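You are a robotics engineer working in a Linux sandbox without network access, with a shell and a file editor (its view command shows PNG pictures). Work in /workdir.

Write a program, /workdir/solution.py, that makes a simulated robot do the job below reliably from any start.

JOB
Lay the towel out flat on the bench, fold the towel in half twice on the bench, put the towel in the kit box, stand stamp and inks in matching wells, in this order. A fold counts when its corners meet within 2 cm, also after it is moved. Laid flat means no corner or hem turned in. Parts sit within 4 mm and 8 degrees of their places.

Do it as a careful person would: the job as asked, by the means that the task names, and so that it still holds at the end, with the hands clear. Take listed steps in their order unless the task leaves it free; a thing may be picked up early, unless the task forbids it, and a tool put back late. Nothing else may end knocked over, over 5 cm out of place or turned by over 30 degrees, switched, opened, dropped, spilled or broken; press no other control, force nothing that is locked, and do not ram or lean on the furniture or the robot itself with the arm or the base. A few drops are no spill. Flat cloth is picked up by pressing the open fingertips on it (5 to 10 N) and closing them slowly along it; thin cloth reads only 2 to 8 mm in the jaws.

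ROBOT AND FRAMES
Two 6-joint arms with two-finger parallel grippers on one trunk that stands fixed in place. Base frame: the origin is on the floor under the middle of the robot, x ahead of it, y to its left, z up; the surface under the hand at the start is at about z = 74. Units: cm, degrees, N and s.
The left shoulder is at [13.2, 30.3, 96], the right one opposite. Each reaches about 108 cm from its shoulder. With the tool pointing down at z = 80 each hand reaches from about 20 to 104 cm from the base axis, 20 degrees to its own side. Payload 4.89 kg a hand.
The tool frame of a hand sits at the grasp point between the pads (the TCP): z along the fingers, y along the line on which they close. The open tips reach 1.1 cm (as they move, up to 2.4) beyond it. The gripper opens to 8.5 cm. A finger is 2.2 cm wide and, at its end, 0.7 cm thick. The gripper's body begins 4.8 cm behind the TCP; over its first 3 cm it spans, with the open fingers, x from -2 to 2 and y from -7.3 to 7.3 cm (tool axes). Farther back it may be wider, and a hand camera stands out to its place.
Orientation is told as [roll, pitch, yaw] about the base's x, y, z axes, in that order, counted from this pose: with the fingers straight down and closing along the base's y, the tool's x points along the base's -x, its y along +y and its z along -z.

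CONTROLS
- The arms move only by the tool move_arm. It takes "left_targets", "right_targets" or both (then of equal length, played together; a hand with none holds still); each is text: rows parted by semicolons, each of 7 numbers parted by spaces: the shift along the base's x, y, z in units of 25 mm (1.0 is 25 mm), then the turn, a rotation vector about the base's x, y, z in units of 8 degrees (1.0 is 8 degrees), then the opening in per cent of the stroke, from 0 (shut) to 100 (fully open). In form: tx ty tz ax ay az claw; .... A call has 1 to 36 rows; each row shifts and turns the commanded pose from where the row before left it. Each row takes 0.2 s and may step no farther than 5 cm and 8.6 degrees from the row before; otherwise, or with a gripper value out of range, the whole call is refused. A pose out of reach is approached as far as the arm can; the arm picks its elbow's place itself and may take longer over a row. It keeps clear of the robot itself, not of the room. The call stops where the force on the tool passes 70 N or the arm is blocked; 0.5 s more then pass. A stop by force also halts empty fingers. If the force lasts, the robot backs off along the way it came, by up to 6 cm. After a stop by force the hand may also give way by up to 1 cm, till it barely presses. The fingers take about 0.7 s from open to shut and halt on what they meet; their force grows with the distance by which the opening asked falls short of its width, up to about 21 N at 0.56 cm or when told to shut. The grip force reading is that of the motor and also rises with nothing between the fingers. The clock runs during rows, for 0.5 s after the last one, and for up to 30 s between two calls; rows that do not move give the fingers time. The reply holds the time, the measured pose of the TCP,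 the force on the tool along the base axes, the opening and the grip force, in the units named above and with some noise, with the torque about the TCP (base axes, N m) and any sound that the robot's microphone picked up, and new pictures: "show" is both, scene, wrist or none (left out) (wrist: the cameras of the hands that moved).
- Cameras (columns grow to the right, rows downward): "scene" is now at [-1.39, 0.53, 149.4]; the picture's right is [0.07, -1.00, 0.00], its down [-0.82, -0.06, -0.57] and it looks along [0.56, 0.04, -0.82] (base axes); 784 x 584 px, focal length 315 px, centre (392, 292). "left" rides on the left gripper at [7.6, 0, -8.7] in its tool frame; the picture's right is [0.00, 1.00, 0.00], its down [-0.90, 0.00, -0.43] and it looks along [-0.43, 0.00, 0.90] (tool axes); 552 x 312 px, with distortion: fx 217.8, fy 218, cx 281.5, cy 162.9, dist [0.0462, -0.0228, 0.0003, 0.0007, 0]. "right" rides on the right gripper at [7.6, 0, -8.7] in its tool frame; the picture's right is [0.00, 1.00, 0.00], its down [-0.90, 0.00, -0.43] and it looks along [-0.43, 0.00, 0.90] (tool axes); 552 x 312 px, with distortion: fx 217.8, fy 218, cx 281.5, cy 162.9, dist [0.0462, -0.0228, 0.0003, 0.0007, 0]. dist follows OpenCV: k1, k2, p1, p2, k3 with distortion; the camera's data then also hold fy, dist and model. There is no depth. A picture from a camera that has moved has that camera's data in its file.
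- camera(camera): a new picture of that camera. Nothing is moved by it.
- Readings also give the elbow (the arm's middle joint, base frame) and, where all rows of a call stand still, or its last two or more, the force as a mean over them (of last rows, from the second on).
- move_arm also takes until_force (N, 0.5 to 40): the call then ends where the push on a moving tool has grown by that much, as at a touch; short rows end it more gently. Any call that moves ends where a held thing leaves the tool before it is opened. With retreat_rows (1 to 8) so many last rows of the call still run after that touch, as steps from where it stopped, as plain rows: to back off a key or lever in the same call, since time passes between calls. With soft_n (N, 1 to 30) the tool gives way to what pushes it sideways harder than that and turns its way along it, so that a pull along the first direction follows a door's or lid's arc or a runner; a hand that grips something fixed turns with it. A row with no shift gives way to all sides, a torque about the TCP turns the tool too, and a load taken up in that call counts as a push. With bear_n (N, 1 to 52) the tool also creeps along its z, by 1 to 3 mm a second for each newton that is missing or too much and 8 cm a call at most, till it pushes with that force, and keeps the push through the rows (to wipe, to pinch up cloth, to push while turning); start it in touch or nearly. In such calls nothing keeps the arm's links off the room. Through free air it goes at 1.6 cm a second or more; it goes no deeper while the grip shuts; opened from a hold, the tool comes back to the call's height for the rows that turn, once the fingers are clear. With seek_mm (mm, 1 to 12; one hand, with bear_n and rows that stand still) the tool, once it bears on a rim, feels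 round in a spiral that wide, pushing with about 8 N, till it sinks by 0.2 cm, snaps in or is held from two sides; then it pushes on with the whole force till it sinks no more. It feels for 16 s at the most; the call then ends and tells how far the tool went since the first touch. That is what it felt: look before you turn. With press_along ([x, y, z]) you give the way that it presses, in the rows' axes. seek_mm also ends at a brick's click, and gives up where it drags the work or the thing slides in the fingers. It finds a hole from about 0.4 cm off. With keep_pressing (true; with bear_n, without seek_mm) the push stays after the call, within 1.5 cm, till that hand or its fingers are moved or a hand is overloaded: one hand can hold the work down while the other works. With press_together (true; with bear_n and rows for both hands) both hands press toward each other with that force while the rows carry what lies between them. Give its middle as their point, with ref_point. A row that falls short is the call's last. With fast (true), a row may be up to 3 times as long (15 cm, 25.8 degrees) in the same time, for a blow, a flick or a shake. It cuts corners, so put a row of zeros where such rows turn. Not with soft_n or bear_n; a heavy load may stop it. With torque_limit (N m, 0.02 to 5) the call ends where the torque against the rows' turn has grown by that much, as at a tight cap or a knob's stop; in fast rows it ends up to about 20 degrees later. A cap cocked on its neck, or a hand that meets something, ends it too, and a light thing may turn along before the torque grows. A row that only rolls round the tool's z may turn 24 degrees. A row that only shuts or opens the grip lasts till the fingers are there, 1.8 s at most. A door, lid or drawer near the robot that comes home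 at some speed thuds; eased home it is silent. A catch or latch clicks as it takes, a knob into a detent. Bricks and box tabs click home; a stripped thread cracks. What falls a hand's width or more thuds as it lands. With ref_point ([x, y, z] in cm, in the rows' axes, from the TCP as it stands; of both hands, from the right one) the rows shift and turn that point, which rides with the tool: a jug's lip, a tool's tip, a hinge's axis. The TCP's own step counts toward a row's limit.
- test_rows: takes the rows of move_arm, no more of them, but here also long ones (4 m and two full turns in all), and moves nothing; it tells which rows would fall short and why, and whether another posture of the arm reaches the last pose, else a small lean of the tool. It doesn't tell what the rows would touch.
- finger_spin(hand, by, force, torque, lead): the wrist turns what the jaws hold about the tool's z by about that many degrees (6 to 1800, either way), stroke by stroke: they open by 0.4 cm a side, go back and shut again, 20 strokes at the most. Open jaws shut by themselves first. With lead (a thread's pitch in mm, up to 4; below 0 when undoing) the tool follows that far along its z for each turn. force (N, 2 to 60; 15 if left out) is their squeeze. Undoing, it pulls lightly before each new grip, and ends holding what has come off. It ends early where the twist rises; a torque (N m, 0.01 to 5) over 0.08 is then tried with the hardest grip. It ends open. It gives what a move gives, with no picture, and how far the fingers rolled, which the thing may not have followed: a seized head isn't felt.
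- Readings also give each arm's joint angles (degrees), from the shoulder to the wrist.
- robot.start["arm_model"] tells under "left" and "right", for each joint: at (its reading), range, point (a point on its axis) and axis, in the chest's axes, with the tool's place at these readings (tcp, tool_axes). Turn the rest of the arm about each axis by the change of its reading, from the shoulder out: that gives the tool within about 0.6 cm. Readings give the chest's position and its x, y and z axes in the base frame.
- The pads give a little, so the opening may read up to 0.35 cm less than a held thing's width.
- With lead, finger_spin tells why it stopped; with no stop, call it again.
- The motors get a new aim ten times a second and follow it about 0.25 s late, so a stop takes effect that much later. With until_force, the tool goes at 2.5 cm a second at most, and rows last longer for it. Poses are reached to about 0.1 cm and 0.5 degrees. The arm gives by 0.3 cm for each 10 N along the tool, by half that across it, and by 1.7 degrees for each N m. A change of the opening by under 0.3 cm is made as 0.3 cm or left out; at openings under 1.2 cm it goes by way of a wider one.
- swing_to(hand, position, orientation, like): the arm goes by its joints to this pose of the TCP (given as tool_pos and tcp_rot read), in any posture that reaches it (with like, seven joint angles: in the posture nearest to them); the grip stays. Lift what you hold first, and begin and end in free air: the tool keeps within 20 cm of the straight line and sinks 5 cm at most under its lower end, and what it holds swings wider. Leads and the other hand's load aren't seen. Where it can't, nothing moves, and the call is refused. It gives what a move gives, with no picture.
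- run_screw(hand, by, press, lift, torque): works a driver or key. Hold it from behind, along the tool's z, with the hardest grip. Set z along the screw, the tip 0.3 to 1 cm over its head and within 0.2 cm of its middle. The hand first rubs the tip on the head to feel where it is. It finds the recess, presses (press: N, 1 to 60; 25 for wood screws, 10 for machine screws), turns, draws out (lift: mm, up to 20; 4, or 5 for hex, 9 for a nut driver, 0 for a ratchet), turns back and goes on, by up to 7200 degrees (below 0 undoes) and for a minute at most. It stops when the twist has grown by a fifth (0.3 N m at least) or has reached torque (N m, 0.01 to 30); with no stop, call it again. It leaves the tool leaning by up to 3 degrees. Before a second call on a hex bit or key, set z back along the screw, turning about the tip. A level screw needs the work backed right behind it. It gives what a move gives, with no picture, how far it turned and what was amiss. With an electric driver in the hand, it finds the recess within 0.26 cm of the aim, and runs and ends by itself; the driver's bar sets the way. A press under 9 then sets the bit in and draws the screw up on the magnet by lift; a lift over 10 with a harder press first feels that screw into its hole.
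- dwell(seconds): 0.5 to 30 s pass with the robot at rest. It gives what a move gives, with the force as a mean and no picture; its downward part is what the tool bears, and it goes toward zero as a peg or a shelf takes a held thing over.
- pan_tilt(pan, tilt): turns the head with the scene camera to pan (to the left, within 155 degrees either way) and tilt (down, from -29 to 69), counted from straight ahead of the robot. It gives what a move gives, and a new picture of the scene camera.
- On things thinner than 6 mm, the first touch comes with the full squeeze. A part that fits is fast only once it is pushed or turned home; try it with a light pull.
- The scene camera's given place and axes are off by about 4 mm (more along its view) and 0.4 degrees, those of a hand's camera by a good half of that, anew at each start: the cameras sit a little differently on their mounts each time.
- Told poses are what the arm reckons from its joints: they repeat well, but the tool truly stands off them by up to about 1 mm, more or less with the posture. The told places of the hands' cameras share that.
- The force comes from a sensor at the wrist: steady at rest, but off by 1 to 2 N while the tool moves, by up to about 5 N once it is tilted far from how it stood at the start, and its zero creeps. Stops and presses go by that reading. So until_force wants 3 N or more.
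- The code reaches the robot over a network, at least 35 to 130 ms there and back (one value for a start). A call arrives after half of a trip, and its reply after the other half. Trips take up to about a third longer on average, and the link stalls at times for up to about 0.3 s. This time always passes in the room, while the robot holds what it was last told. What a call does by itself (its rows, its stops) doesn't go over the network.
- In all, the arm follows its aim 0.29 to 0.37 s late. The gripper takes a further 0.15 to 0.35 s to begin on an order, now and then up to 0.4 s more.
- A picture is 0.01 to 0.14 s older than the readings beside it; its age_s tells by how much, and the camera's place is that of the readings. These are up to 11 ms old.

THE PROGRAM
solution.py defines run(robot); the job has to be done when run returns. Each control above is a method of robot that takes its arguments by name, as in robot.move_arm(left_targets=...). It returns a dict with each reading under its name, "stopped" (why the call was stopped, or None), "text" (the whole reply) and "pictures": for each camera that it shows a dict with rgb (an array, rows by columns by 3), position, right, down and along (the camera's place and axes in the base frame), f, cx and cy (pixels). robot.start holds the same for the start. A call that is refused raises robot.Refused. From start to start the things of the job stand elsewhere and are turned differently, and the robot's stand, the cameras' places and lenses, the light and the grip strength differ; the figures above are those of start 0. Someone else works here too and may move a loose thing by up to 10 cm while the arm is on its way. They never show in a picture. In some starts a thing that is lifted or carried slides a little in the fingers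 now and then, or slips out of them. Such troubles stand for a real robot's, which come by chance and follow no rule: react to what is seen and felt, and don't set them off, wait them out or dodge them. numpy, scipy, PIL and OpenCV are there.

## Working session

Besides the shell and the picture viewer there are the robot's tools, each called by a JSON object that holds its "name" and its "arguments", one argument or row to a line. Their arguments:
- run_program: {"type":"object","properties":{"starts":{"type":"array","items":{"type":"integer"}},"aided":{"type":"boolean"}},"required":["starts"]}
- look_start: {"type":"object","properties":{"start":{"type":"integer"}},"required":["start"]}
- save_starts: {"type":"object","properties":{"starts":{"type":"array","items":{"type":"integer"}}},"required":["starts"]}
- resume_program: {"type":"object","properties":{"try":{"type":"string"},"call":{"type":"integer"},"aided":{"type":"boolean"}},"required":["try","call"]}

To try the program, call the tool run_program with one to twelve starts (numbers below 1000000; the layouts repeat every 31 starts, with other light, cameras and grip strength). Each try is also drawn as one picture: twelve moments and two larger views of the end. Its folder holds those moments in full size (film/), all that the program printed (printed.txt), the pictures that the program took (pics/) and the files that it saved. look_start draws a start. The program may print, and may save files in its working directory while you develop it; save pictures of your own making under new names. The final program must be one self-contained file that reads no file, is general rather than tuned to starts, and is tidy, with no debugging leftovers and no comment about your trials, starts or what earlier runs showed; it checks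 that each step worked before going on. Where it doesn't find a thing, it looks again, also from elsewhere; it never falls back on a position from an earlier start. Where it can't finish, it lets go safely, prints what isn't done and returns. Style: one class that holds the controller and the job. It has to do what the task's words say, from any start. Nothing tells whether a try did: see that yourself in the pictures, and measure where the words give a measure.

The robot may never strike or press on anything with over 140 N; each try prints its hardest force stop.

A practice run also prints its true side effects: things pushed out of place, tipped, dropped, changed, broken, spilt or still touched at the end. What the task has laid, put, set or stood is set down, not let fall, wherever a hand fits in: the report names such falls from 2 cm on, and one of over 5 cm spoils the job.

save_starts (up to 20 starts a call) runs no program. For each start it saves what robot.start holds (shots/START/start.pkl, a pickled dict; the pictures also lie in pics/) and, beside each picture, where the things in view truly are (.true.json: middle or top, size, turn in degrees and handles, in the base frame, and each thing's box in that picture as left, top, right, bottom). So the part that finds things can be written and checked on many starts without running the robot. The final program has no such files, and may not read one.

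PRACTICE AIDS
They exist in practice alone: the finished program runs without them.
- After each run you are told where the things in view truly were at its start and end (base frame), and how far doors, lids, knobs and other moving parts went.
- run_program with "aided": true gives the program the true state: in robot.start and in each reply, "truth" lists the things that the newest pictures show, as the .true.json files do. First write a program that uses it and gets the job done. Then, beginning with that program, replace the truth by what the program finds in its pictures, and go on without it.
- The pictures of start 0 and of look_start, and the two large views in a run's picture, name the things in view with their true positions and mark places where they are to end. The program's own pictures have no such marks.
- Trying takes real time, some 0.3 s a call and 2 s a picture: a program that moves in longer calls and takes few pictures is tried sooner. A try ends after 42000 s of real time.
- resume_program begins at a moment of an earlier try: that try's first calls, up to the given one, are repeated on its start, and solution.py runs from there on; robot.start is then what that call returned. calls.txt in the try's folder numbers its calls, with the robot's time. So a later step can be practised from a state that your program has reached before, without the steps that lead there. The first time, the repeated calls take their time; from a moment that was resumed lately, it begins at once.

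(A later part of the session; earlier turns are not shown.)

```bash
cd /workdir && for r in 134_start187 134_start156 133_start120 133_start94 133_start100 133_start106 133_start95; do echo == $r; grep -E "^>> (PLAN|K )" runs/$r/log.txt | head -14 | cut -c4-150; done; cat dev/st.py
```

```text
== 134_start187
PLAN brink [65.9, 18.6, -1.0]>[59,19,0] c3.2 sense 1/0 span 43.1 drop 14.9 [-90,0,0,30] [-90,0,0,30]
K f1.see 130 [[-0.1,0.3,0.4],[-0.2,0.5,0.2]] | 0.5/0.6 | top 0.8 w 8.47 1.81
K f1.see 142 [[-0.1,0.3,0.4],[-0.2,0.5,0.2]] | 0.5/0.6 | top 0.8 w 8.47 8.51
PLAN brink [51.9, 19.0, 90.0]>[62,4,0] c1.7 sense 1/1 span 12.9 drop 18.4 [-90,-7,-7,30] [90,7,7,30]
K f2.start 143 len  0.5 -0.0  0.0 -0.3 out  0.2 -0.0  0.0  0.1 at 23.6 16.8 z  0.2  0.0  0.0  0.4 | 47.8/47.8 | top 0.8 w 8.47 8.51
K f2.pin 166 len  0.3 -0.1  0.1 -0.2 out  0.2 -0.0  0.0  0.1 at 17.4 18.3 z  0.2  0.0  0.0  0.3 | 35.2/35.2 | top 5.4 w 0.44 0.36
K f2.hang 168 len -0.8 -0.8  0.8 -1.1 out  0.9  0.6 -0.6  0.5 at 18.4 17.4 | 3.5/3.5 | top 25.4 w 0.4 0.36
K f2.see 173 len -0.8 -0.8  0.8 -0.4 out  1.1  0.7 -0.6  0.4 at 17.9 17.5 z  0.0  0.2  0.0  0.5 | 2.4/2.4 | top 2.0 w 8.51 5.04
PLAN wall [61.3, 3.4, -4.1]>[65,-21,0] c0.4 sense 1/1 span 13.2 drop 18.4 [-90,-7,-7,20] [90,0,0,20]
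K bx.pin 182 len -0.8 -0.8  0.8 -0.3 out  1.1  0.7 -0.7  0.4 at 17.1 16.9 z  0.0  0.2  0.0  0.6 | 2.4/2.4 | top 3.6 w 1.08 0.8
K bx.hang 184 len -0.1 -0.6  0.6 -1.1 out  1.0  0.9 -0.9  0.6 at 18.7 15.9 | 3.0/3.3 | top 27.2 w 1.04 0.76
K bx.see 192 len -0.6 -0.8  0.8 -0.5 out  1.0  0.8 -0.8  0.5 at 18.2 14.5 z  0.5  0.7  0.5  0.9 | 2.3/2.3 | top 2.8 w 8.51 5.07
== 134_start156
PLAN brink [67.1, 19.7, -0.4]>[58,19,0] c3.5 sense 1/0 span 43.0 drop 14.9 [-90,0,0,30] [-90,0,0,30]
K f1.see 85 [[0.5,-1.1,0.2],[-0.0,0.1,0.2]] | 1.2/1.2 | top 1.3 w 8.47 1.83
K f1.see 97 [[0.5,-1.1,0.2],[0.0,0.0,0.2]] | 1.2/1.2 | top 1.3 w 8.47 8.53
PLAN brink [51.4, 19.0, 89.4]>[62,4,0] c3.2 sense -1/-1 span 13.1 drop 18.3 [-90,14,14,-30] [-90,-14,-14,-30]
K f2.start 98 len -0.1 -0.1  0.1 -1.0 out -0.4 -0.4  0.4 -0.1 at 23.7 16.9 z  0.2  0.0  0.0  0.2 | 47.4/47.4 | top 1.3 w 8.47 8.53
K f2.pin 121 len -0.4 -0.2  0.2 -0.8 out  0.1 -0.0  0.0 -0.5 at 17.5 18.1 z  0.1  0.0  0.0  0.2 | 34.9/34.9 | top 5.4 w 0.43 0.41
K f2.hang 123 len -1.8 -0.5  0.5 -2.0 out  1.5  0.1 -0.1  0.8 at 18.9 16.2 | 1.7/2.9 | top 25.3 w 0.43 0.41
K f2.see 128 len -1.4 -0.6  0.6 -1.6 out  0.9 -0.2  0.1  0.6 at 18.4 16.9 z  0.0  0.1  0.0  0.2 | 2.2/2.2 | top 3.3 w 8.53 4.99
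PLAN wall [61.0, 4.8, 5.7]>[65,-21,0] c0.5 sense 1/1 span 13.3 drop 18.7 [-90,-7,-7,10] [90,0,0,30]
K bx.pin 137 len -1.3 -0.6  0.6 -1.6 out  1.1 -0.1  0.1  0.8 at 18.3 15.7 z  0.0  0.1  0.0  0.2 | 2.3/2.3 | top 3.5 w 0.55 0.99
K bx.hang 139 len -0.1 -0.1  0.1 -2.4 out  0.9  0.1 -0.1  0.9 at 19.5 16.0 | 1.4/2.7 | top 27.5 w 0.55 0.96
K bx.see 147 len -0.3 -0.3  0.3 -2.1 out  0.6 -0.1  0.1  1.0 at 18.5 15.8 z  0.5  0.7  0.8  0.5 | 2.6/2.6 | top 3.0 w 8.53 5.05
== 133_start120
PLAN brink [66.5, 28.3, -0.1]>[59,32,0] c4.3 sense 1/0 span 42.5 drop 14.9 [-90,0,0,30] [-90,0,0,30]
K f1.see 77 [[0.1,-0.8,0.2],[0.1,-0.4,0.0]] | 0.8/0.8 | top 0.9 w 8.53 1.84
K f1.see 89 [[0.1,-0.8,0.2],[0.1,-0.5,0.1]] | 0.8/0.8 | top 0.9 w 8.53 8.53
PLAN wall [51.7, 31.9, 90.0]>[59,22,90] c5.1 sense 1/1 span 12.8 drop 18.4 [-90,14,14,30] [-90,-14,-14,30]
K f2.start 90 len -0.2  0.6 -0.6 -0.1 out -0.1 -0.0  0.0 -0.1 at 23.7 16.9 z  0.2  0.0  0.0  0.1 | 47.9/47.9 | top 0.9 w 8.53 8.53
K f2.pin 112 len -1.0  0.4 -0.4 -0.8 out -0.1 -0.2  0.2  0.8 at 18.3 17.2 z  0.1  0.0  0.0  0.0 | 36.6/36.6 | top 5.2 w 0.52 0.4
K f2.hang 114 len -2.4  0.1 -0.1 -1.7 out  1.2  0.3 -0.3  1.4 at 19.6 16.6 | 2.3/3.2 | top 28.7 w 0.52 0.4
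K f2.see 122 len -2.5 -0.1  0.1 -1.3 out  1.1  0.3 -0.3  0.9 at 18.1 17.3 z  0.4  0.0  0.1  0.4 | 2.9/2.9 | top 3.7 w 8.48 5.0
PLAN wall [59.7, 20.7, 83.4]>[66,-11,0] c1.2 sense 1/1 span 13.1 drop 18.2 [-90,-7,-7,30] [90,7,7,10]
K bx.pin 133 len -2.4 -0.1  0.1 -1.2 out  1.4  0.4 -0.4  0.9 at 18.2 16.2 z  0.4  0.0  0.1  0.4 | 3.0/3.0 | top 3.9 w 1.08 1.12
K bx.hang 136 len -1.7  0.1 -0.1 -2.2 out  1.8  0.6 -0.6  1.6 at 19.5 15.7 | 2.5/3.2 | top 26.8 w 0.72 1.16
K bx.see 144 len -1.8 -0.1  0.1 -1.9 out  1.7  0.7 -0.7  1.5 at 18.6 15.6 z  0.8  0.7  0.8  0.9 | 3.0/3.0 | top 3.2 w 8.48 5.04
== 133_start94
PLAN brink [67.7, 20.5, 1.7]>[58,18,0] c3.5 sense 1/0 span 42.5 drop 14.7 [-90,0,0,30] [-90,0,0,30]
K f1.see 69 [[0.5,-1.5,0.2],[0.1,-0.7,0.0]] | 1.6/1.6 | top 1.3 w 8.53 1.85
K f1.see 81 [[0.5,-1.5,0.2],[0.1,-0.7,0.0]] | 1.6/1.6 | top 1.3 w 8.53 8.53
PLAN brink [50.8, 18.0, 90.2]>[62,4,0] c3.2 sense -1/-1 span 12.8 drop 18.5 [-90,14,14,-30] [-90,-14,-14,-30]
K f2.start 82 len  0.2 -0.5  0.5 -1.0 out -0.0  0.1 -0.1 -0.6 at 23.7 16.8 z  0.1  0.1  0.0  0.2 | 48.1/48.1 | top 1.3 w 8.53 8.53
K f2.pin 104 len -0.5 -0.7  0.7 -1.0 out  0.8  0.4 -0.4 -0.7 at 17.8 17.7 z  0.2  0.0  0.0  0.2 | 35.9/35.9 | top 5.2 w 0.47 0.4
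K f2.hang 106 len -1.1 -0.8  0.8 -2.0 out  1.1  0.1 -0.1  0.3 at 18.8 17.0 | 2.0/2.9 | top 25.2 w 0.47 0.4
K f2.see 111 len -1.0 -0.9  0.9 -1.4 out  0.8  0.3 -0.4 -0.1 at 18.3 17.4 z  0.0  0.2  0.0  0.3 | 2.3/2.3 | top 2.0 w 8.53 5.0
PLAN wall [60.8, 4.9, 4.7]>[66,-21,0] c0.5 sense 1/1 span 13.1 drop 18.4 [-90,-7,-7,10] [90,0,0,30]
K bx.pin 122 len -1.0 -0.9  0.9 -1.4 out  0.9  0.4 -0.4  0.1 at 17.9 16.8 z  0.0  0.2  0.0  0.3 | 2.3/2.3 | top 3.4 w 0.6 1.4
K bx.hang 124 len  0.5  0.0 -0.0 -2.6 out  0.4  0.1 -0.1  0.5 at 19.5 16.0 | 1.1/3.3 | top 27.1 w 0.6 1.35
K bx.see 132 len  0.0 -0.1  0.1 -2.2 out  0.4  0.2 -0.2  0.6 at 18.7 14.6 z  0.5  0.7  0.8  0.7 | 2.4/2.4 | top 2.6 w 8.47 5.05
== 133_start100
PLAN swing [66.8, 26.3, 2.7]>[48,24,-177] c5.3 sense -1/0 span 42.7 drop 14.8 [-90,0,0,0] [-90,0,0,-30]
K f1.see 118 [[-0.0,-0.9,0.2],[-0.2,-0.5,0.1]] | 0.9/0.9 | top 1.3 w 8.5 1.75
K f1.see 130 [[-0.0,-1.0,0.2],[-0.1,-0.5,0.1]] | 1.0/1.0 | top 0.6 w 8.5 8.5
PLAN brink [55.0, 24.4, -87.3]>[56,8,0] c3.9 sense 1/1 span 12.8 drop 18.4 [90,-21,-21,30] [90,7,7,30]
K f2.start 131 len -0.8  0.2 -0.2  0.3 out  0.2  0.1 -0.1 -0.0 at 23.8 16.7 z  0.2  0.0  0.0  0.1 | 48.1/48.1 | top 0.6 w 8.5 8.5
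K f2.pin 153 len -1.1 -0.2  0.2  0.3 out  0.7  0.8 -0.8 -0.5 at 18.0 17.9 z  0.2  0.0  0.0  0.1 | 36.1/36.1 | top 4.5 w 1.12 0.53
K f2.hang 155 len -2.5 -0.5  0.5  0.7 out  1.8  1.3 -1.3 -1.8 at 20.1 15.8 | 4.4/5.4 | top 24.3 w 0.38 0.53
K f2.see 160 len -2.5 -0.8  0.8  1.0 out  1.8  1.4 -1.4 -1.8 at 19.0 16.8 z  0.0  0.1  0.3  0.3 | 5.0/5.0 | top 2.1 w 8.5 5.0
== 133_start106
PLAN swing [77.7, 26.2, -1.2]>[66,4,-181] c7.0 sense -1/0 span 42.6 drop 14.7 [-90,0,0,-30] [-90,0,0,-30]
K f1.see 119 [[-0.3,-0.6,0.3],[-0.3,-0.7,1.1]] | 0.8/1.3 | top 1.4 w 8.53 1.83
K f1.see 131 [[-0.4,-0.6,0.3],[-0.2,-0.5,1.1]] | 0.7/1.2 | top 1.2 w 8.53 8.49
PLAN wall [73.2, 4.4, -91.2]>[75,19,0] c5.0 sense 1/1 span 12.8 drop 18.4 [-90,-14,-14,30] [90,14,14,10]
K f2.start 132 len -0.4  0.2 -0.2  0.3 out  0.4 -0.0  0.0  0.2 at 23.6 16.6 z  0.3  0.0  0.0  1.1 | 47.7/47.7 | top 1.2 w 8.53 8.49
K f2.pin 154 len -0.5  0.4 -0.4 -0.1 out -0.1 -0.5  0.5  0.6 at 17.9 17.4 z  0.4  0.0  0.0  1.1 | 36.1/36.1 | top 5.2 w 0.78 0.53
K f2.hang 156 len -1.3  0.9 -0.9 -0.9 out  0.6 -0.6  0.6  0.7 at 18.5 17.1 | 4.5/4.5 | top 28.8 w 0.4 0.47
K f2.see 161 len -1.6  0.6 -0.6 -0.4 out  0.6 -0.5  0.5  0.8 at 16.8 18.0 z  0.2  0.5  0.0  1.2 | 2.4/2.4 | top 2.2 w 8.53 4.99
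PLAN wall [74.5, 18.2, -6.4]>[46,19,0] c1.5 sense 1/1 span 12.9 drop 17.9 [-90,-7,-7,30] [90,0,0,20]
K bx.pin 173 len -1.5  0.4 -0.4 -0.2 out  0.8 -0.6  0.6  0.8 at 17.5 16.8 z  0.2  0.6  0.0  1.2 | 2.4/2.5 | top 3.4 w 1.08 1.15
K bx.hang 176 len -0.4  0.5 -0.5 -1.4 out  0.7  0.3 -0.3  1.2 at 18.8 15.7 | 3.0/3.2 | top 26.3 w 1.08 0.56
K bx.see 184 len -0.8  0.3 -0.4 -1.1 out  0.6  0.1 -0.1  1.3 at 18.5 14.4 z  0.5  0.9  1.0  1.7 | 1.9/2.1 | top 3.2 w 8.53 5.05
== 133_start95
PLAN swing [83.8, -2.0, 3.4]>[70,-3,-177] c10.0 sense -1/0 span 42.5 drop 14.7 [-90,0,0,-30] [-90,0,0,-30]
K f1.see 124 [[0.2,1.1,0.6],[0.1,0.6,0.2]] | 1.1/1.3 | top 0.9 w 8.51 1.84
K f1.see 136 [[0.2,1.1,0.6],[0.1,0.6,0.2]] | 1.1/1.3 | top 0.9 w 8.51 8.49
PLAN wall [77.6, -2.4, -87.1]>[80,19,0] c5.4 sense 1/1 span 12.7 drop 18.2 [-90,0,0,30] [90,21,21,10]
K f2.start 137 len  0.3 -0.3  0.3 -0.8 out  0.1  0.2 -0.2 -0.4 at 23.7 16.9 z  0.2  0.0  0.0  0.6 | 48.1/48.1 | top 0.9 w 8.51 8.49
K f2.pin 159 len  0.4 -0.2  0.2 -0.9 out -0.2 -0.0  0.0 -0.1 at 17.8 18.0 z  0.2  0.0  0.0  0.6 | 36.2/36.2 | top 4.5 w 1.36 0.55
K f2.hang 161 len -1.3 -1.1  1.1  0.1 out  1.1  1.0 -1.0 -1.1 at 18.7 18.2 | 3.1/3.4 | top 28.6 w 0.6 0.48
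K f2.see 166 len -1.6 -1.3  1.3  0.7 out  1.3  0.9 -0.9 -1.2 at 17.4 18.5 z  0.2  0.2  0.0  0.7 | 3.6/3.6 | top 1.6 w 8.51 4.99
import pickle,numpy as np,glob,re
np.set_printoptions(precision=1,suppress=True,linewidth=200)
def states(d):
    f=open(d+'/states.pkl','rb'); S={}
    try:
        while 1: n,c,s,t,m=pickle.load(f); S[n]=(s,t)
    except EOFError: return S
def C(S,n): return np.array(S[n][1]['towel']['own_corners'])
def unit(v): return v/np.linalg.norm(v)
def calls(d): return [(int(l.split()[0]),l.split()[3],l) for l in open(d+'/log.txt') if re.match(r'\d+ t\d+ r\d+ \S',l)]
```

```bash
cd /workdir && grep -E "^>> (PLAN|K f2.start)" runs/134_start182/log.txt runs/133_start108/log.txt runs/133_start97/log.txt | cut -c1-170; python3 dev/save.py 134_start187:142 134_start156:97 134_start182:149 133_start108:166 133_start120:89 133_start94:81 134_start187:173 134_start156:128 && cat > dev/q.py <<'E'
_log=log
def log(*a):
    _log(*a)
    if str(a[0])[:4] in('>> K','>> V'): print(' '.join(map(str,a))[5:])
SENSE=1; INSET=2.2; BITE=2.3
@resumed
def run(j):
    j.limit=5000; j.picture('scene'); k=C_(j); j.inner=k[:,2]<k[::-1,2]; CREASE_BITES[2]=BITE
    ends=(k[[0,1],:2]+k[[3,2],:2])/2; way=j.unit(ends[1]-ends[0]); edge=ends.mean(0)
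    if (edge-np.array(j.truth['towel']['centre'][:2]))@j.leftward(way)<0: way=-way
    hem=j.leftward(way); hd=j.heading(way)
    shape=j.silhouette([*map(j.picture,HANDS),j.picture('scene')],edge-8.6*hem,35,.1); c=j.crease_of(shape,hd,2); way=j.toward(c.heading); hem=j.leftward(way)
    o=shape.outline-c.middle; near=o[abs(o@way)<2]@hem; e=np.median(near[near>0]); print('edge',e,np.median(near[near<0]),c.width,(edge-c.middle)@hem,(edge-c.middle)@way)
    edge=c.middle+e*hem; A=c.middle+(np.median(near[near<0])+GRIP_INSET)*hem; B=edge-INSET*hem; c.middle=(A+B)/2; c.span=j.gap(A,B); c.sense=SENSE
    p=j.plan_lift(c); P={h:g.pose for h,g in p.holds[0].items()}; a,b=sorted(HANDS,key=lambda h:P[h][:2]@hem); _pick(j,p,None)
    j.travel({h:j.aside(h,P[h]) for h in HANDS},opening=4.6)
    def K(): K_(j,'pin')
    def pic(): j.picture(b); j.picture(a)
    def over(h): j.go({h:[j.shifted(P[h],z=81)]})
    def ga(h,op=4.6,to=0.): j.gather({h:P[h]},op,to); K()
    def up(h,z): j.to_height({h:P[h]},z)
    def side(bite,th=.16):
        op=bite+.8; mid=edge+(.8-op/2)*hem
        q=min((j.unwound(b,j.at(mid,74,P[b][3]+t,-j.roll_over(th,op)*hem)) for t in(90,-90)),key=lambda q:max(abs(j.posture(b,H[b].pose+[0,0,0,j.wrap(q[3]-P[b][3]),0,0]).twist) for H in p.holds))
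        for H in p.holds: H[b].pose=j.unwound(b,H[b].pose+[0,0,0,j.wrap(q[3]-P[b][3]),0,0])
        P[b]=p.holds[0][b].pose
        j.go({b:[j.shifted(q,z=85),j.shifted(q,z=76.5)]},opening=op); j.settle({b:q}); j.stroke({b:hem},0.,10,(4,9,3),th); K(); up(b,1)
    def drag(at,by,op=4.6,lift=.05):
        q=j.at(edge-at*hem,74,P[b][3],P[b][4:]); j.go({b:[j.shifted(q,z=81),j.shifted(q,z=76)]},opening=op); j.settle({b:q}); z=j.pose(b)[2]+lift
        j.move({b:[j.shifted(q,z=z),j.shifted(q,-by*hem,z)]},step=.7); print('F',j.state[b+'_force'],z); j.to_height({b:j.shifted(q,-by*hem)},3); j.go({b:[j.shifted(P[b],z=79)]}); pic(); K()
    def fly(): pic(); j.fly(p); pic(); j.release_ridge(5.); j.checked(j.find_towel(36),PAD_LONG,9)
    around('carry',None,lambda j,*a:j.picture('scene'))
    exec(OPS,dict(globals(),**locals()))
E
grep -o "'towel': {[^}]*}" -m1 /dev/null; python3 - <<'E'
import sys; sys.path.insert(0,'/workdir/dev')
from st import *
S=states('/workdir/runs/134_start187'); print(S[142][1]['towel'])
E
bash dev/q.sh "side(3.2); over(a); ga(a); fly()" "INSET=3.2"
```

```text
runs/134_start182/log.txt:>> PLAN brink [66.8, 29.7, -0.0]>[59,33,0] c4.3 sense 1/0 span 42.9 drop 15.0 [-90,0,0,30] [-90,0,0,30]
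runs/134_start182/log.txt:>> PLAN wall [51.8, 33.0, 89.9]>[59,22,90] c5.1 sense 1/1 span 12.9 drop 18.3 [-90,14,14,30] [-90,-14,-14,30]
runs/134_start182/log.txt:>> K f2.start 150 len  0.0 -0.1  0.1 -0.1 out  0.1  0.1 -0.1 -0.0 at 23.6 16.9 z  0.2  0.0  0.0  0.4 | 47.3/47.3 | top 0.6 w 8.52 8.52
runs/133_start108/log.txt:>> PLAN brink [79.8, 25.0, 1.1]>[73,23,0] c4.3 sense 1/0 span 42.9 drop 14.8 [-90,0,0,30] [-90,0,0,20]
runs/133_start108/log.txt:>> PLAN brink [66.1, 23.0, 90.1]>[77,9,0] c5.8 sense 1/1 span 12.8 drop 18.3 [-90,-28,-28,30] [90,-7,-7,10]
runs/133_start108/log.txt:>> K f2.start 167 len -0.2 -0.2  0.2  0.2 out -0.4 -0.1  0.1 -0.1 at 23.4 16.7 z  1.2  0.4  0.0  0.2 | 46.9/46.9 | top 1.3 w 8.53 8.53
runs/133_start97/log.txt:>> PLAN brink [71.3, 35.7, -0.1]>[63,33,0] c4.7 sense 1/0 span 43.2 drop 14.9 [-90,0,0,30] [-90,0,0,30]
runs/133_start97/log.txt:>> PLAN wall [56.3, 32.9, 89.7]>[64,26,90] c5.2 sense 1/1 span 12.8 drop 18.4 [-90,14,14,30] [-90,-14,-14,20]
runs/133_start97/log.txt:>> K f2.start 243 len -0.3 -0.2  0.2 -0.1 out -0.1  0.1 -0.1 -0.5 at 23.4 16.9 z  0.6  0.5  0.0  1.2 | 46.9/46.9 | top 1.3 w 8.52 8.52
runs/133_start97/log.txt:>> PLAN wall [64.0, 25.7, 83.6]>[57,-6,-180] c3.0 sense 1/1 span 13.1 drop 17.7 [-90,14,14,0] [-90,-14,-14,20]
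{'name': 'towel', 'centre': [51.7, 19.1, 74.1], 'corners': [[43.5, 43.1, 74.3], [43.7, -4.7, 74.1], [60.7, -4.8, 74.1], [60.8, 42.9, 74.2]], 'top_z': 74.8, 'own_corners': [[43.5, 43.1, 74.3], [43.6, -4.4, 74.5], [43.7, -4.7, 74.1], [43.7, 42.6, 74.1]], 'lies_open': 0.52}
23:20:25
```

{"name": "resume_program", "arguments": {
  "try": "134_start187",
  "call": 142,
  "aided": true
}}

```text
start 187: the program ran to its end; ended at 380 s after 27 calls; force stops 0; side effects: none; picture: runs/135_start187/film.png
truly, at the start (base frame, cm): towel middle [75.6, 25.4, 76.8], its own corners [[71.7, 38.5, 74.1], [82.8, 27.7, 74.1], [62.9, 14.8, 74.1], [74.1, 34.4, 78.4]], 15% lying open; bench top [82.3, -29.5, 74.0], turned -90.0 degrees; kit box top [58.8, -21.2, 74.5], turned -90.0 degrees; dot stamp middle [59.9, -47.3, 77.6], turned -177.0 degrees; red ink pot middle [66.5, -47.0, 76.9], turned -87.0 degrees; yellow ink pot middle [53.4, -47.7, 76.9], turned -87.0 degrees; green ink pot middle [46.8, -48.0, 76.9], turned -87.0 degrees; blue ink pot middle [73.1, -46.6, 76.9], turned -87.0 degrees; kit box middle [58.8, -24.5, 75.8], turned -90.0 degrees; ink tray middle [59.9, -47.3, 74.5], turned -87.0 degrees
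truly, at the end (base frame, cm): towel middle [54.6, 2.9, 75.0], its own corners [[46.2, 15.2, 74.1], [44.8, 12.9, 74.1], [40.8, 2.3, 74.5], [41.5, 2.8, 76.7]], 28% lying open; bench top [82.3, -29.5, 74.0], turned -90.0 degrees; kit box top [58.8, -21.2, 74.5], turned -90.0 degrees; dot stamp middle [59.9, -47.3, 77.6], turned -177.0 degrees; red ink pot middle [66.5, -47.0, 76.9], turned -87.0 degrees; yellow ink pot middle [53.4, -47.7, 76.9], turned -87.0 degrees; green ink pot middle [46.8, -48.0, 76.9], turned -87.0 degrees; blue ink pot middle [73.1, -46.6, 76.9], turned -87.0 degrees; kit box middle [58.8, -24.5, 75.8], turned -90.0 degrees; ink tray middle [59.9, -47.3, 74.5], turned -87.0 degrees
edge 8.645722149723824 -8.585636354279483 17.275177174249276 8.246931536468699 0.13770951543026444
f2.start 5 len  0.4 -0.1  0.1 -0.2 out  0.2 -0.0  0.0  0.1 at 23.6 17.2 z  0.2  0.0  0.0  0.4 | 47.8/47.8 | top 0.8 w 8.47 8.51
f2.pin 9 len  0.9  0.5 -0.5 -1.1 out -0.3 -0.6  0.6  0.8 at 22.0 18.4 z  0.2  0.0  0.0  0.3 | 44.4/44.4 | top 1.7 w 0.21 4.64
f2.pin 14 len  0.5  0.3 -0.3 -0.8 out -0.5 -0.7  0.7  1.0 at 22.0 16.1 z  0.2  0.0  0.0  0.3 | 44.2/44.2 | top 2.2 w 0.21 0.36
f2.hang 18 len -4.1 -0.6  0.6 -5.2 out  8.1  0.0 -0.0  8.7 at 23.9  9.9 | 17.1/17.7 | top 25.0 w 0.21 0.32
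f2.see 27 len -5.1 -0.4  0.4 -3.6 out  9.8 -0.2  0.2  7.5 at 24.3 10.0 z  0.0  2.6  0.4  0.0 | 14.0/14.0 | top 3.4 w 8.51 5.04
f2 27 sides 23.2 19.7 25.5 18.4 miss  1.2  0.4  1.4  0.2 stray 2.6 area 477 cut 0
EXC RuntimeError: truly bad
```

```bash
cd /workdir; ls runs/135_start187/pics | head -40; cat > dev/mont.py <<'E'
import sys,glob,cv2,numpy as np
# mont.py RUN pattern... -> tmp/a.png
fs=[]
for a in sys.argv[1:]:
    r,p=a.split(':')
    for q in p.split(','): fs+=sorted(glob.glob(f'/workdir/runs/{r}_*/pics/*{q}*.png'))
T=[]
for f in fs:
    im=cv2.imread(f)
    if 'scene' in f: im=cv2.resize(im[150:358,180:548],(552,312))
    cv2.putText(im,f.split('/')[3][:3]+' '+f.split('/')[-1][:-4],(3,14),0,.5,(0,0,255)); T.append(im)
n=3 if len(T)>4 else 2
while len(T)%n: T.append(0*T[0])
cv2.imwrite('/workdir/tmp/a.png',np.vstack([np.hstack(T[i:i+n]) for i in range(0,len(T),n)]))
E
grep -E "^[0-9]+ " runs/135_start187/log.txt | cut -c1-170 | sed -n 5,18p
```

```text
175_right.json
175_right.png
176_scene.json
176_scene.png
177_left.json
177_left.png
178_right.json
178_right.png
179_scene.json
179_scene.png
180_scene.json
180_scene.png
191_left.json
191_left.png
192_right.json
192_right.png
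195_scene.json
195_scene.png
197_scene.json
197_scene.png
198_left.json
198_left.png
199_right.json
199_right.png
203_left.json
203_left.png
5 t320 r14  scene 
6 t331 r16 travel  l[46.5,31.0,87.0,0.2,7.1,0.2] F[0.8,0.6,-0.4] w4.6 r[58.3,7.0,86.9,180.1,-3.2,0.2] F[-0.2,-0.1,0.1] w4.64 
7 t335 r18   l[44.4,19.0,76.4,89.9,2.1,-0.0] F[0.8,0.0,0.6] w4.01 
8 t338 r21 settle  l[44.5,19.0,74.0,89.9,2.2,-0.0] F[0.1,0.5,1.4] w4.01 stopped in row 9 (left hand): the force on the tool changed by as much as was asked; the c
9 t342 r33 stroke  l[46.4,19.0,74.2,90.0,2.6,-0.1] F[0.2,0.8,4.3] w0.21 
10 t343 r40 to_height  l[46.4,19.1,74.7,90.0,13.8,-0.1] F[1.5,-0.1,0.6] w0.21 
11 t345 r46   r[58.3,19.0,81.0,180.0,-7.1,-0.0] F[0.2,0.1,0.1] w4.64 
12 t346 r52 gather  r[58.2,19.0,76.5,180.0,-7.1,-0.0] F[-0.2,0.2,0.0] w4.64 
13 t348 r62 gather/settle  r[58.3,19.0,74.1,180.0,-7.0,-0.0] F[0.0,0.2,1.2] w4.64 stopped in row 9 (right hand): the force on the tool changed by as much as was asked; th
14 t355 r97 gather/stroke  r[58.3,19.1,74.3,180.5,-6.4,0.1] F[-0.5,0.2,11.3] w0.36 
15 t355 r98 fly left 
16 t355 r100 fly right 
17 t357 r115 fly/fly  l[46.4,19.1,80.0,90.0,13.8,-0.1] F[1.6,0.2,-0.2] w0.21 r[58.1,19.0,79.4,179.8,-7.6,-0.4] F[-0.5,0.2,-0.7] w0.36 
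18 t364 r154 fly/fly/carry  l[37.0,9.9,97.5,-0.1,0.2,-14.2] F[0.7,-2.1,0.0] w0.21 r[37.0,-2.0,97.5,89.9,0.2,6.9] F[-0.2,1.1,-0.2] w0.32 
```

```bash
cd /workdir && python3 dev/mont.py 135:191,192,195,198
```

```text
(no output)
```

View /workdir/tmp/a.png

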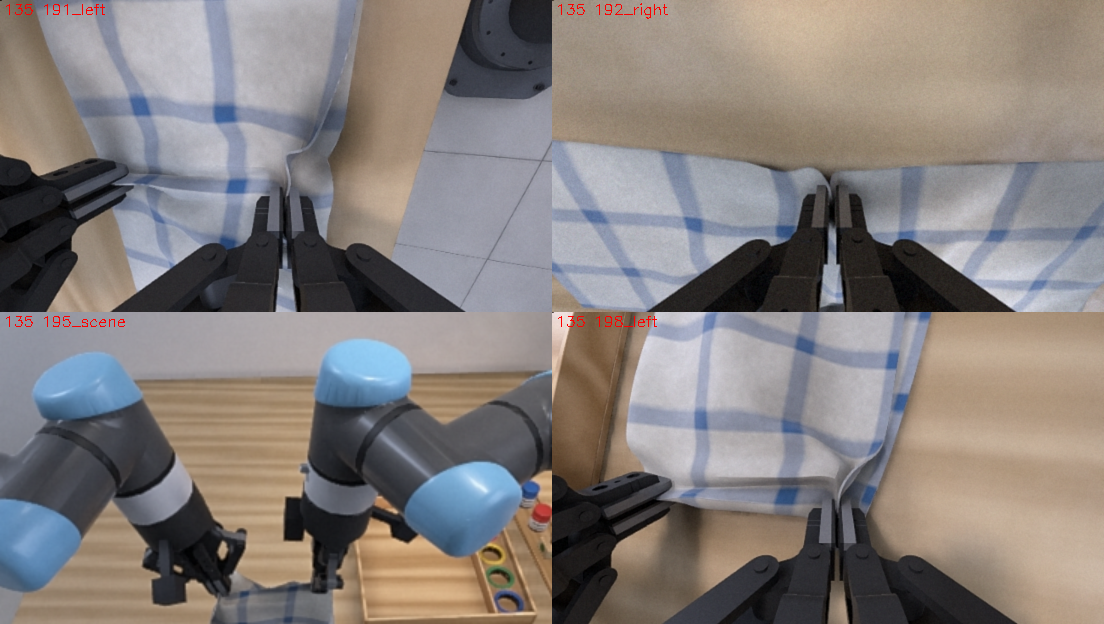

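```bash
cd /workdir && bash dev/q.sh "drag(1.2,3.2); ga(b); over(a); ga(a); fly()" "INSET=1.0"
```

```text
23:34:38
```

{"name": "resume_program", "arguments": {
  "try": "134_start187",
  "call": 142,
  "aided": true
}}

```text
start 187: the program ran to its end; ended at 384 s after 33 calls; force stops 0; side effects: none; picture: runs/136_start187/film.png
truly, at the start (base frame, cm): towel middle [75.6, 25.4, 76.8], its own corners [[71.7, 38.5, 74.1], [82.8, 27.7, 74.1], [62.9, 14.8, 74.1], [74.1, 34.4, 78.4]], 15% lying open; bench top [82.3, -29.5, 74.0], turned -90.0 degrees; kit box top [58.8, -21.2, 74.5], turned -90.0 degrees; dot stamp middle [59.9, -47.3, 77.6], turned -177.0 degrees; red ink pot middle [66.5, -47.0, 76.9], turned -87.0 degrees; yellow ink pot middle [53.4, -47.7, 76.9], turned -87.0 degrees; green ink pot middle [46.8, -48.0, 76.9], turned -87.0 degrees; blue ink pot middle [73.1, -46.6, 76.9], turned -87.0 degrees; kit box middle [58.8, -24.5, 75.8], turned -90.0 degrees; ink tray middle [59.9, -47.3, 74.5], turned -87.0 degrees
truly, at the end (base frame, cm): towel middle [55.2, 3.0, 74.3], its own corners [[43.8, 11.3, 74.1], [44.2, 11.5, 74.6], [43.7, 10.9, 74.4], [43.9, 11.0, 74.2]], 26% lying open; bench top [82.3, -29.5, 74.0], turned -90.0 degrees; kit box top [58.8, -21.2, 74.5], turned -90.0 degrees; dot stamp middle [59.9, -47.3, 77.6], turned -177.0 degrees; red ink pot middle [66.5, -47.0, 76.9], turned -87.0 degrees; yellow ink pot middle [53.4, -47.7, 76.9], turned -87.0 degrees; green ink pot middle [46.8, -48.0, 76.9], turned -87.0 degrees; blue ink pot middle [73.1, -46.6, 76.9], turned -87.0 degrees; kit box middle [58.8, -24.5, 75.8], turned -90.0 degrees; ink tray middle [59.9, -47.3, 74.5], turned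 -87.0 degrees
edge 8.635274257876016 -8.58971641039086 17.27124768815381 8.23652473987349 0.12382128163830716
f2.start 5 len  0.4 -0.1  0.1 -0.2 out  0.2  0.0 -0.0  0.1 at 23.6 16.1 z  0.2  0.0  0.0  0.4 | 47.8/47.8 | top 0.8 w 8.47 8.51
F [-0.5, -0.3, 1.7] 74.19738237936933
f2.pin 13 len  0.4  0.0 -0.0 -0.3 out  0.1  0.0 -0.0  0.1 at 23.2 16.1 z  0.2  0.0  0.0  0.3 | 46.9/46.9 | top 1.1 w 4.6 4.64
f2.pin 16 len  0.4  0.1 -0.1 -0.5 out  0.3 -0.1  0.1  0.3 at 21.9 17.1 z  0.2  0.0  0.0  0.3 | 44.1/44.1 | top 2.3 w 0.65 4.64
f2.pin 20 len  0.3 -0.0  0.0 -0.3 out  0.5  0.2 -0.2 -0.0 at 21.6 15.5 z  0.2  0.0  0.0  0.3 | 43.5/43.5 | top 2.7 w 0.44 0.36
f2.hang 24 len -0.1  0.0  0.0 -1.1 out  0.0  0.0 -0.0  0.9 at 22.4 15.2 | 2.9/3.1 | top 25.1 w 0.36 0.36
f2.see 33 len  0.0 -0.1  0.1 -0.4 out  0.4  0.1 -0.0  0.6 at 21.7 15.6 z  0.0  0.1  0.3  0.5 | 0.8/0.8 | top 1.2 w 8.51 5.04
f2 33 sides 24.2 17.6 24.3 16.9 miss  0.2  0.5  0.1  0.2 stray 0.6 area 427 cut 0
```

```bash
cd /workdir; ls runs/136*/pics | grep png | tr '\n' ' '
```

```text
176_right.png 177_scene.png 178_left.png 179_right.png 180_scene.png 181_scene.png 188_left.png 189_right.png 198_left.png 199_right.png 203_scene.png 205_scene.png 206_left.png 207_right.png 211_left.png 
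```

```bash
cd /workdir && python3 dev/mont.py 136:188,198,206,211; grep -E "^[0-9]+ " runs/136_start187/log.txt | cut -c1-130 | sed -n 7,22p
```

```text
7 t333 r18   l[44.4,19.0,76.0,-0.0,6.9,0.0] F[0.8,0.0,0.2] w4.6 
8 t335 r22 settle  l[44.5,19.0,74.1,0.0,6.9,0.0] F[0.3,0.2,2.3] w4.6 stopped in row 7 (left hand): the force on the tool changed b
9 t337 r29   l[47.5,19.1,74.1,0.0,6.8,0.0] F[-0.5,-0.3,1.7] w4.6 
10 t339 r32 to_height  l[47.7,19.1,77.0,0.0,7.4,0.0] F[0.7,0.4,0.0] w4.6 
11 t340 r33   l[44.2,19.0,79.0,0.1,6.9,0.0] F[1.0,0.3,0.4] w4.6 
12 t340 r34  left 
13 t340 r34  right 
14 t342 r35 gather  l[44.2,19.0,76.5,-0.5,6.8,-0.1] F[0.5,0.4,0.3] w4.6 
15 t344 r39 gather/settle  l[44.2,19.0,74.0,0.1,7.3,0.0] F[0.6,0.7,1.8] w4.6 stopped in row 9 (left hand): the force on the tool c
16 t348 r60 gather/stroke  l[44.3,18.9,74.4,-0.0,7.4,-0.4] F[0.7,-0.9,11.1] w0.65 
17 t350 r70   r[58.2,19.0,81.0,179.8,-7.2,-0.2] F[0.0,0.2,-0.2] w4.64 
18 t351 r78 gather  r[58.3,19.0,76.5,180.4,-6.7,0.3] F[-0.1,0.0,0.5] w4.64 
19 t354 r92 gather/settle  r[58.3,19.0,74.0,179.8,-7.2,-0.3] F[0.2,0.1,0.8] w4.64 stopped in row 9 (right hand): the force on the 
20 t360 r131 gather/stroke  r[58.3,19.1,74.3,179.9,-6.9,0.3] F[-0.2,0.3,11.7] w0.36 
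21 t360 r132 fly left 
22 t360 r133 fly right 
```

View /workdir/tmp/a.png

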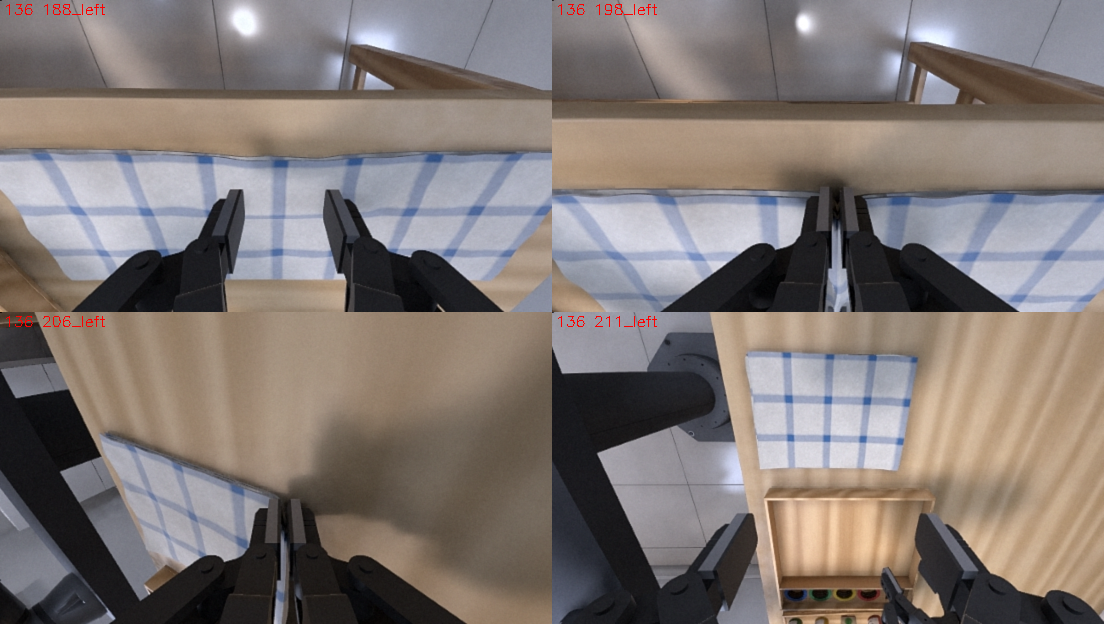

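```bash
cd /workdir && bash dev/q.sh "over(b); ga(b); pic(); over(a); ga(a); fly()" "INSET=1.0"
```

```text
23:39:18
```

{"name": "resume_program", "arguments": {
  "try": "134_start187",
  "call": 142,
  "aided": true
}}

```text
start 187: the program ran to its end; ended at 385 s after 31 calls; force stops 0; side effects: none; picture: runs/137_start187/film.png
truly, at the start (base frame, cm): towel middle [75.6, 25.4, 76.8], its own corners [[71.7, 38.5, 74.1], [82.8, 27.7, 74.1], [62.9, 14.8, 74.1], [74.1, 34.4, 78.4]], 15% lying open; bench top [82.3, -29.5, 74.0], turned -90.0 degrees; kit box top [58.8, -21.2, 74.5], turned -90.0 degrees; dot stamp middle [59.9, -47.3, 77.6], turned -177.0 degrees; red ink pot middle [66.5, -47.0, 76.9], turned -87.0 degrees; yellow ink pot middle [53.4, -47.7, 76.9], turned -87.0 degrees; green ink pot middle [46.8, -48.0, 76.9], turned -87.0 degrees; blue ink pot middle [73.1, -46.6, 76.9], turned -87.0 degrees; kit box middle [58.8, -24.5, 75.8], turned -90.0 degrees; ink tray middle [59.9, -47.3, 74.5], turned -87.0 degrees
truly, at the end (base frame, cm): towel middle [53.0, 0.3, 74.7], its own corners [[44.1, 13.4, 74.1], [44.2, 13.1, 74.3], [38.4, -10.4, 76.0], [39.1, -10.4, 76.0]], 32% lying open; kit box top [58.8, -21.2, 74.5], turned -90.0 degrees; dot stamp middle [59.9, -47.3, 77.6], turned -177.0 degrees; red ink pot middle [66.5, -47.0, 76.9], turned -87.0 degrees; yellow ink pot middle [53.4, -47.7, 76.9], turned -87.0 degrees; green ink pot middle [46.8, -48.0, 76.9], turned -87.0 degrees; blue ink pot middle [73.1, -46.6, 76.9], turned -87.0 degrees; kit box middle [58.8, -24.5, 75.8], turned -90.0 degrees; ink tray middle [59.9, -47.3, 74.5], turned -87.0 degrees
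edge 8.635274257876016 -8.58971641039086 17.27124768815381 8.23652473987349 0.12382128163830716
f2.start 5 len  0.4 -0.1  0.1 -0.2 out  0.2  0.0 -0.0  0.1 at 23.6 16.1 z  0.2  0.0  0.0  0.4 | 47.8/47.8 | top 0.8 w 8.47 8.51
f2.pin 10 len  0.2 -0.1  0.1 -0.3 out  0.5  0.1 -0.1  0.1 at 22.0 17.7 z  0.2  0.0  0.0  0.3 | 44.4/44.4 | top 1.9 w 0.32 4.64
f2.pin 16 len  0.1 -0.2  0.2 -0.1 out  0.8  0.5 -0.5 -0.3 at 22.0 15.3 z  0.2  0.0  0.0  0.4 | 44.4/44.4 | top 2.3 w 0.32 0.15
f2.hang 20 len -0.6 -0.1  0.1 -1.1 out  2.9 -0.4  0.4  2.8 at 23.1 13.2 | 14.7/14.7 | top 25.2 w 0.29 0.15
f2.see 31 len -5.4 -0.4  0.4 -5.5 out -5.0  0.0  0.0 -5.3 at 26.7 23.0 z  0.0  1.9  1.9  0.2 | 24.5/24.5 | top 3.2 w 8.51 4.96
f2 31 sides 30.1 26.3 20.3 24.4 miss  7.6  0.1  0.7  0.1 stray 3.7 area 524 cut 0
EXC RuntimeError: truly bad
```

```bash
cd /workdir; ls runs/137*/pics | grep png | tr '\n' ' '; grep -E "^[0-9]+ " runs/137_start187/log.txt | cut -c1-130 | sed -n 7,22p; python3 dev/mont.py 137:186_l,187_l,193_l,194,195,196_r,199_s,200_s,201_s
```

```text
176_right.png 177_scene.png 178_left.png 179_right.png 180_scene.png 181_scene.png 188_left.png 189_right.png 194_left.png 195_right.png 199_scene.png 201_scene.png 202_left.png 203_right.png 207_left.png 209_left.png 7 t333 r16   l[44.2,19.0,81.0,0.0,6.9,0.0] F[0.7,0.1,0.1] w4.6 
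8 t334 r17 gather  l[44.3,19.1,76.5,-0.0,6.9,-0.1] F[1.2,0.1,0.4] w4.6 
9 t336 r20 gather/settle  l[44.3,19.1,74.1,-0.0,6.9,-0.1] F[1.0,0.2,1.7] w4.6 stopped in row 9 (left hand): the force on the tool 
10 t347 r70 gather/stroke  l[44.3,19.1,74.4,-0.0,7.3,0.0] F[1.3,1.2,3.4] w0.32 
11 t347 r71  left 
12 t347 r72  right 
13 t349 r81   r[58.2,19.0,81.0,179.8,-7.0,-0.1] F[0.3,-0.2,-0.2] w4.64 
14 t350 r88 gather  r[58.3,18.9,76.5,179.8,-7.0,0.0] F[0.2,0.2,0.0] w4.64 
15 t353 r100 gather/settle  r[58.3,19.0,74.0,180.3,-6.9,-0.0] F[0.0,0.3,0.5] w4.64 stopped in row 9 (right hand): the force on the
16 t358 r135 gather/stroke  r[58.4,19.1,74.2,180.3,-6.8,0.1] F[0.4,0.8,9.3] w0.15 
17 t358 r136 fly left 
18 t358 r138 fly right 
19 t361 r149 fly/fly  l[44.3,19.0,79.9,0.0,7.2,0.0] F[0.8,0.5,-0.5] w0.32 r[58.2,19.0,79.5,179.8,-7.1,0.0] F[0.0,0.2,-0.5] w0.15 
20 t368 r182 fly/fly/carry  l[36.9,11.1,97.5,-90.0,0.2,-6.8] F[0.9,0.5,0.1] w0.29 r[36.9,-3.1,97.5,90.4,-0.1,7.2] F[-0.1,0.1,-0.2]
21 t368 r184 fly/fly scene 
22 t375 r218 fly/draw_down/carry  l[65.5,11.1,75.3,-88.2,-30.0,-7.4] F[-2.1,-0.3,0.0] w0.29 r[65.5,-3.1,75.3,87.8,-29.7,7.2] F[-0.
```

View /workdir/tmp/a.png

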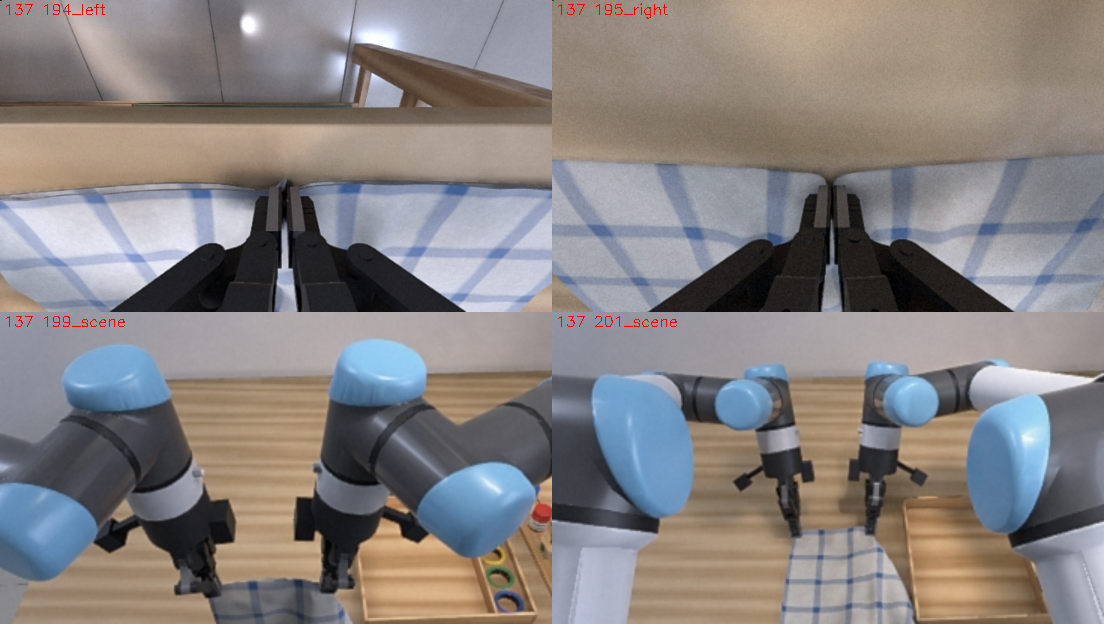

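```bash
cd /workdir && cat > dev/zoom.py <<'E'
import sys,glob,cv2,numpy as np
fs=[]
for a in sys.argv[1:]:
    r,p=a.split(':')
    for q in p.split(','): fs+=sorted(glob.glob(f'/workdir/runs/{r}*/pics/*{q}*.png'))
T=[]
for f in fs:
    im=cv2.imread(f)[130:250,180:390]; im=(255*(im/255)**.6).astype(np.uint8); im=cv2.resize(im,None,fx=2.5,fy=2.5,interpolation=cv2.INTER_CUBIC)
    cv2.putText(im,f.split('/')[3]+' '+f.split('/')[-1][:-4],(3,14),0,.5,(0,0,255)); T.append(im)
n=3 if len(T)>6 else 2
while len(T)%n: T.append(0*T[0])
cv2.imwrite('/workdir/tmp/a.png',np.vstack([np.hstack(T[i:i+n]) for i in range(0,len(T),n)]))
E
python3 dev/zoom.py 136:188_l,198_l 137:188_l,194_l; sed -n 184,188p runs/137_start187/calls.txt | cut -c1-100; grep -E "^(10|16) " runs/137_start187/log.txt
```

```text
10 t347 r70 gather/stroke  l[44.3,19.1,74.4,-0.0,7.3,0.0] F[1.3,1.2,3.4] w0.32 
16 t358 r135 gather/stroke  r[58.4,19.1,74.2,180.3,-6.8,0.1] F[0.4,0.8,9.3] w0.15 
```

View /workdir/tmp/a.png

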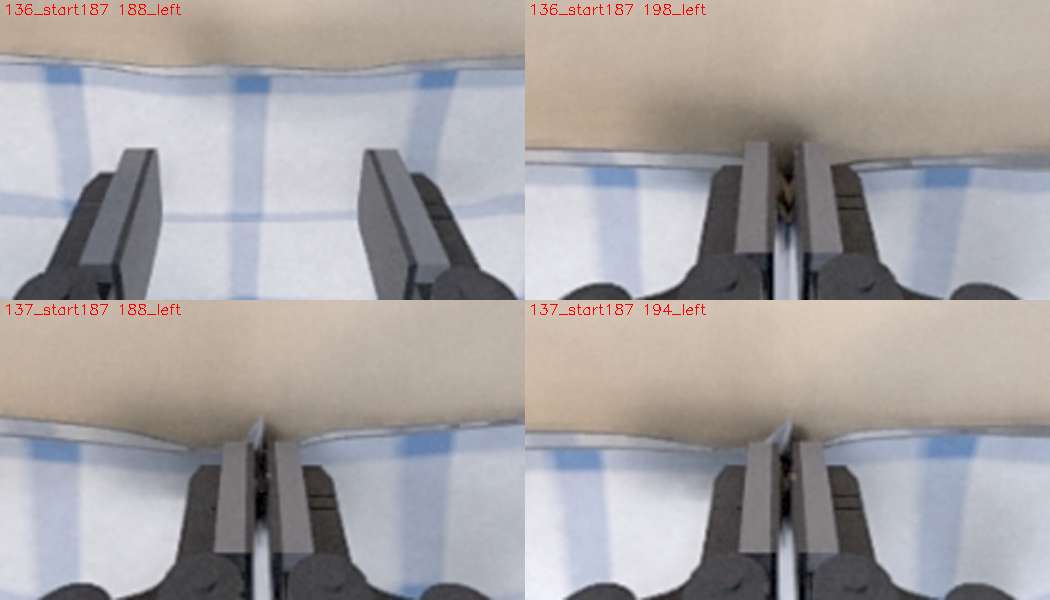

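```bash
cd /workdir && python3 - <<'E'
s=open('dev/q.py').read()
s=s.replace("    around('carry'","""    def rim(s,q):
        j.go({b:[j.shifted(q,z=79)]},opening=8.5); sh=j.silhouette([j.picture(b)],edge+s*way-hem,8,.05); o=sh.outline[~sh.cut]-edge-s*way; o=o[(abs(o@way)<2.5)&(abs(o@hem)<3)]; return np.median(o@hem)
    def trial(s,inset,lean,op,pre=None,f=10):
        q=j.at(edge+s*way-inset*hem,74,P[b][3],-lean*hem); r=rim(s,q); q=j.shifted(q,r*hem)
        if pre: pre(q); r=rim(s,q); q=j.at(edge+s*way+(r-inset)*hem,74,P[b][3],-lean*hem)
        j.go({b:[j.shifted(q,z=76)]},opening=op); j.settle({b:q}); j.stroke({b:0*way},0.,f,(4,9,3)); w=j.width(b); z=j.pose(b)[2]; j.to_height({b:q},4.5); j.picture(b)
        print('T',s,inset,lean,op,'rim %.2f'%r,'w',w,j.width(b),'z %.2f'%z,j.n)
        j.to_height({b:q},.3); j.stroke({b:0*way},op+1,6,(2,5,1)); j.to_height({b:q},3)
    around('carry'""")
open('dev/q.py','w').write(s)
E
bash dev/q.sh "over(b); trial(0,.5,7,4.6); trial(-8,.2,7,4.6); trial(8,.7,21,4.6); trial(-15,.5,7,6.2); trial(15,1.1,21,4.6)" "INSET=1.0"
```

```text
23:47:41
```

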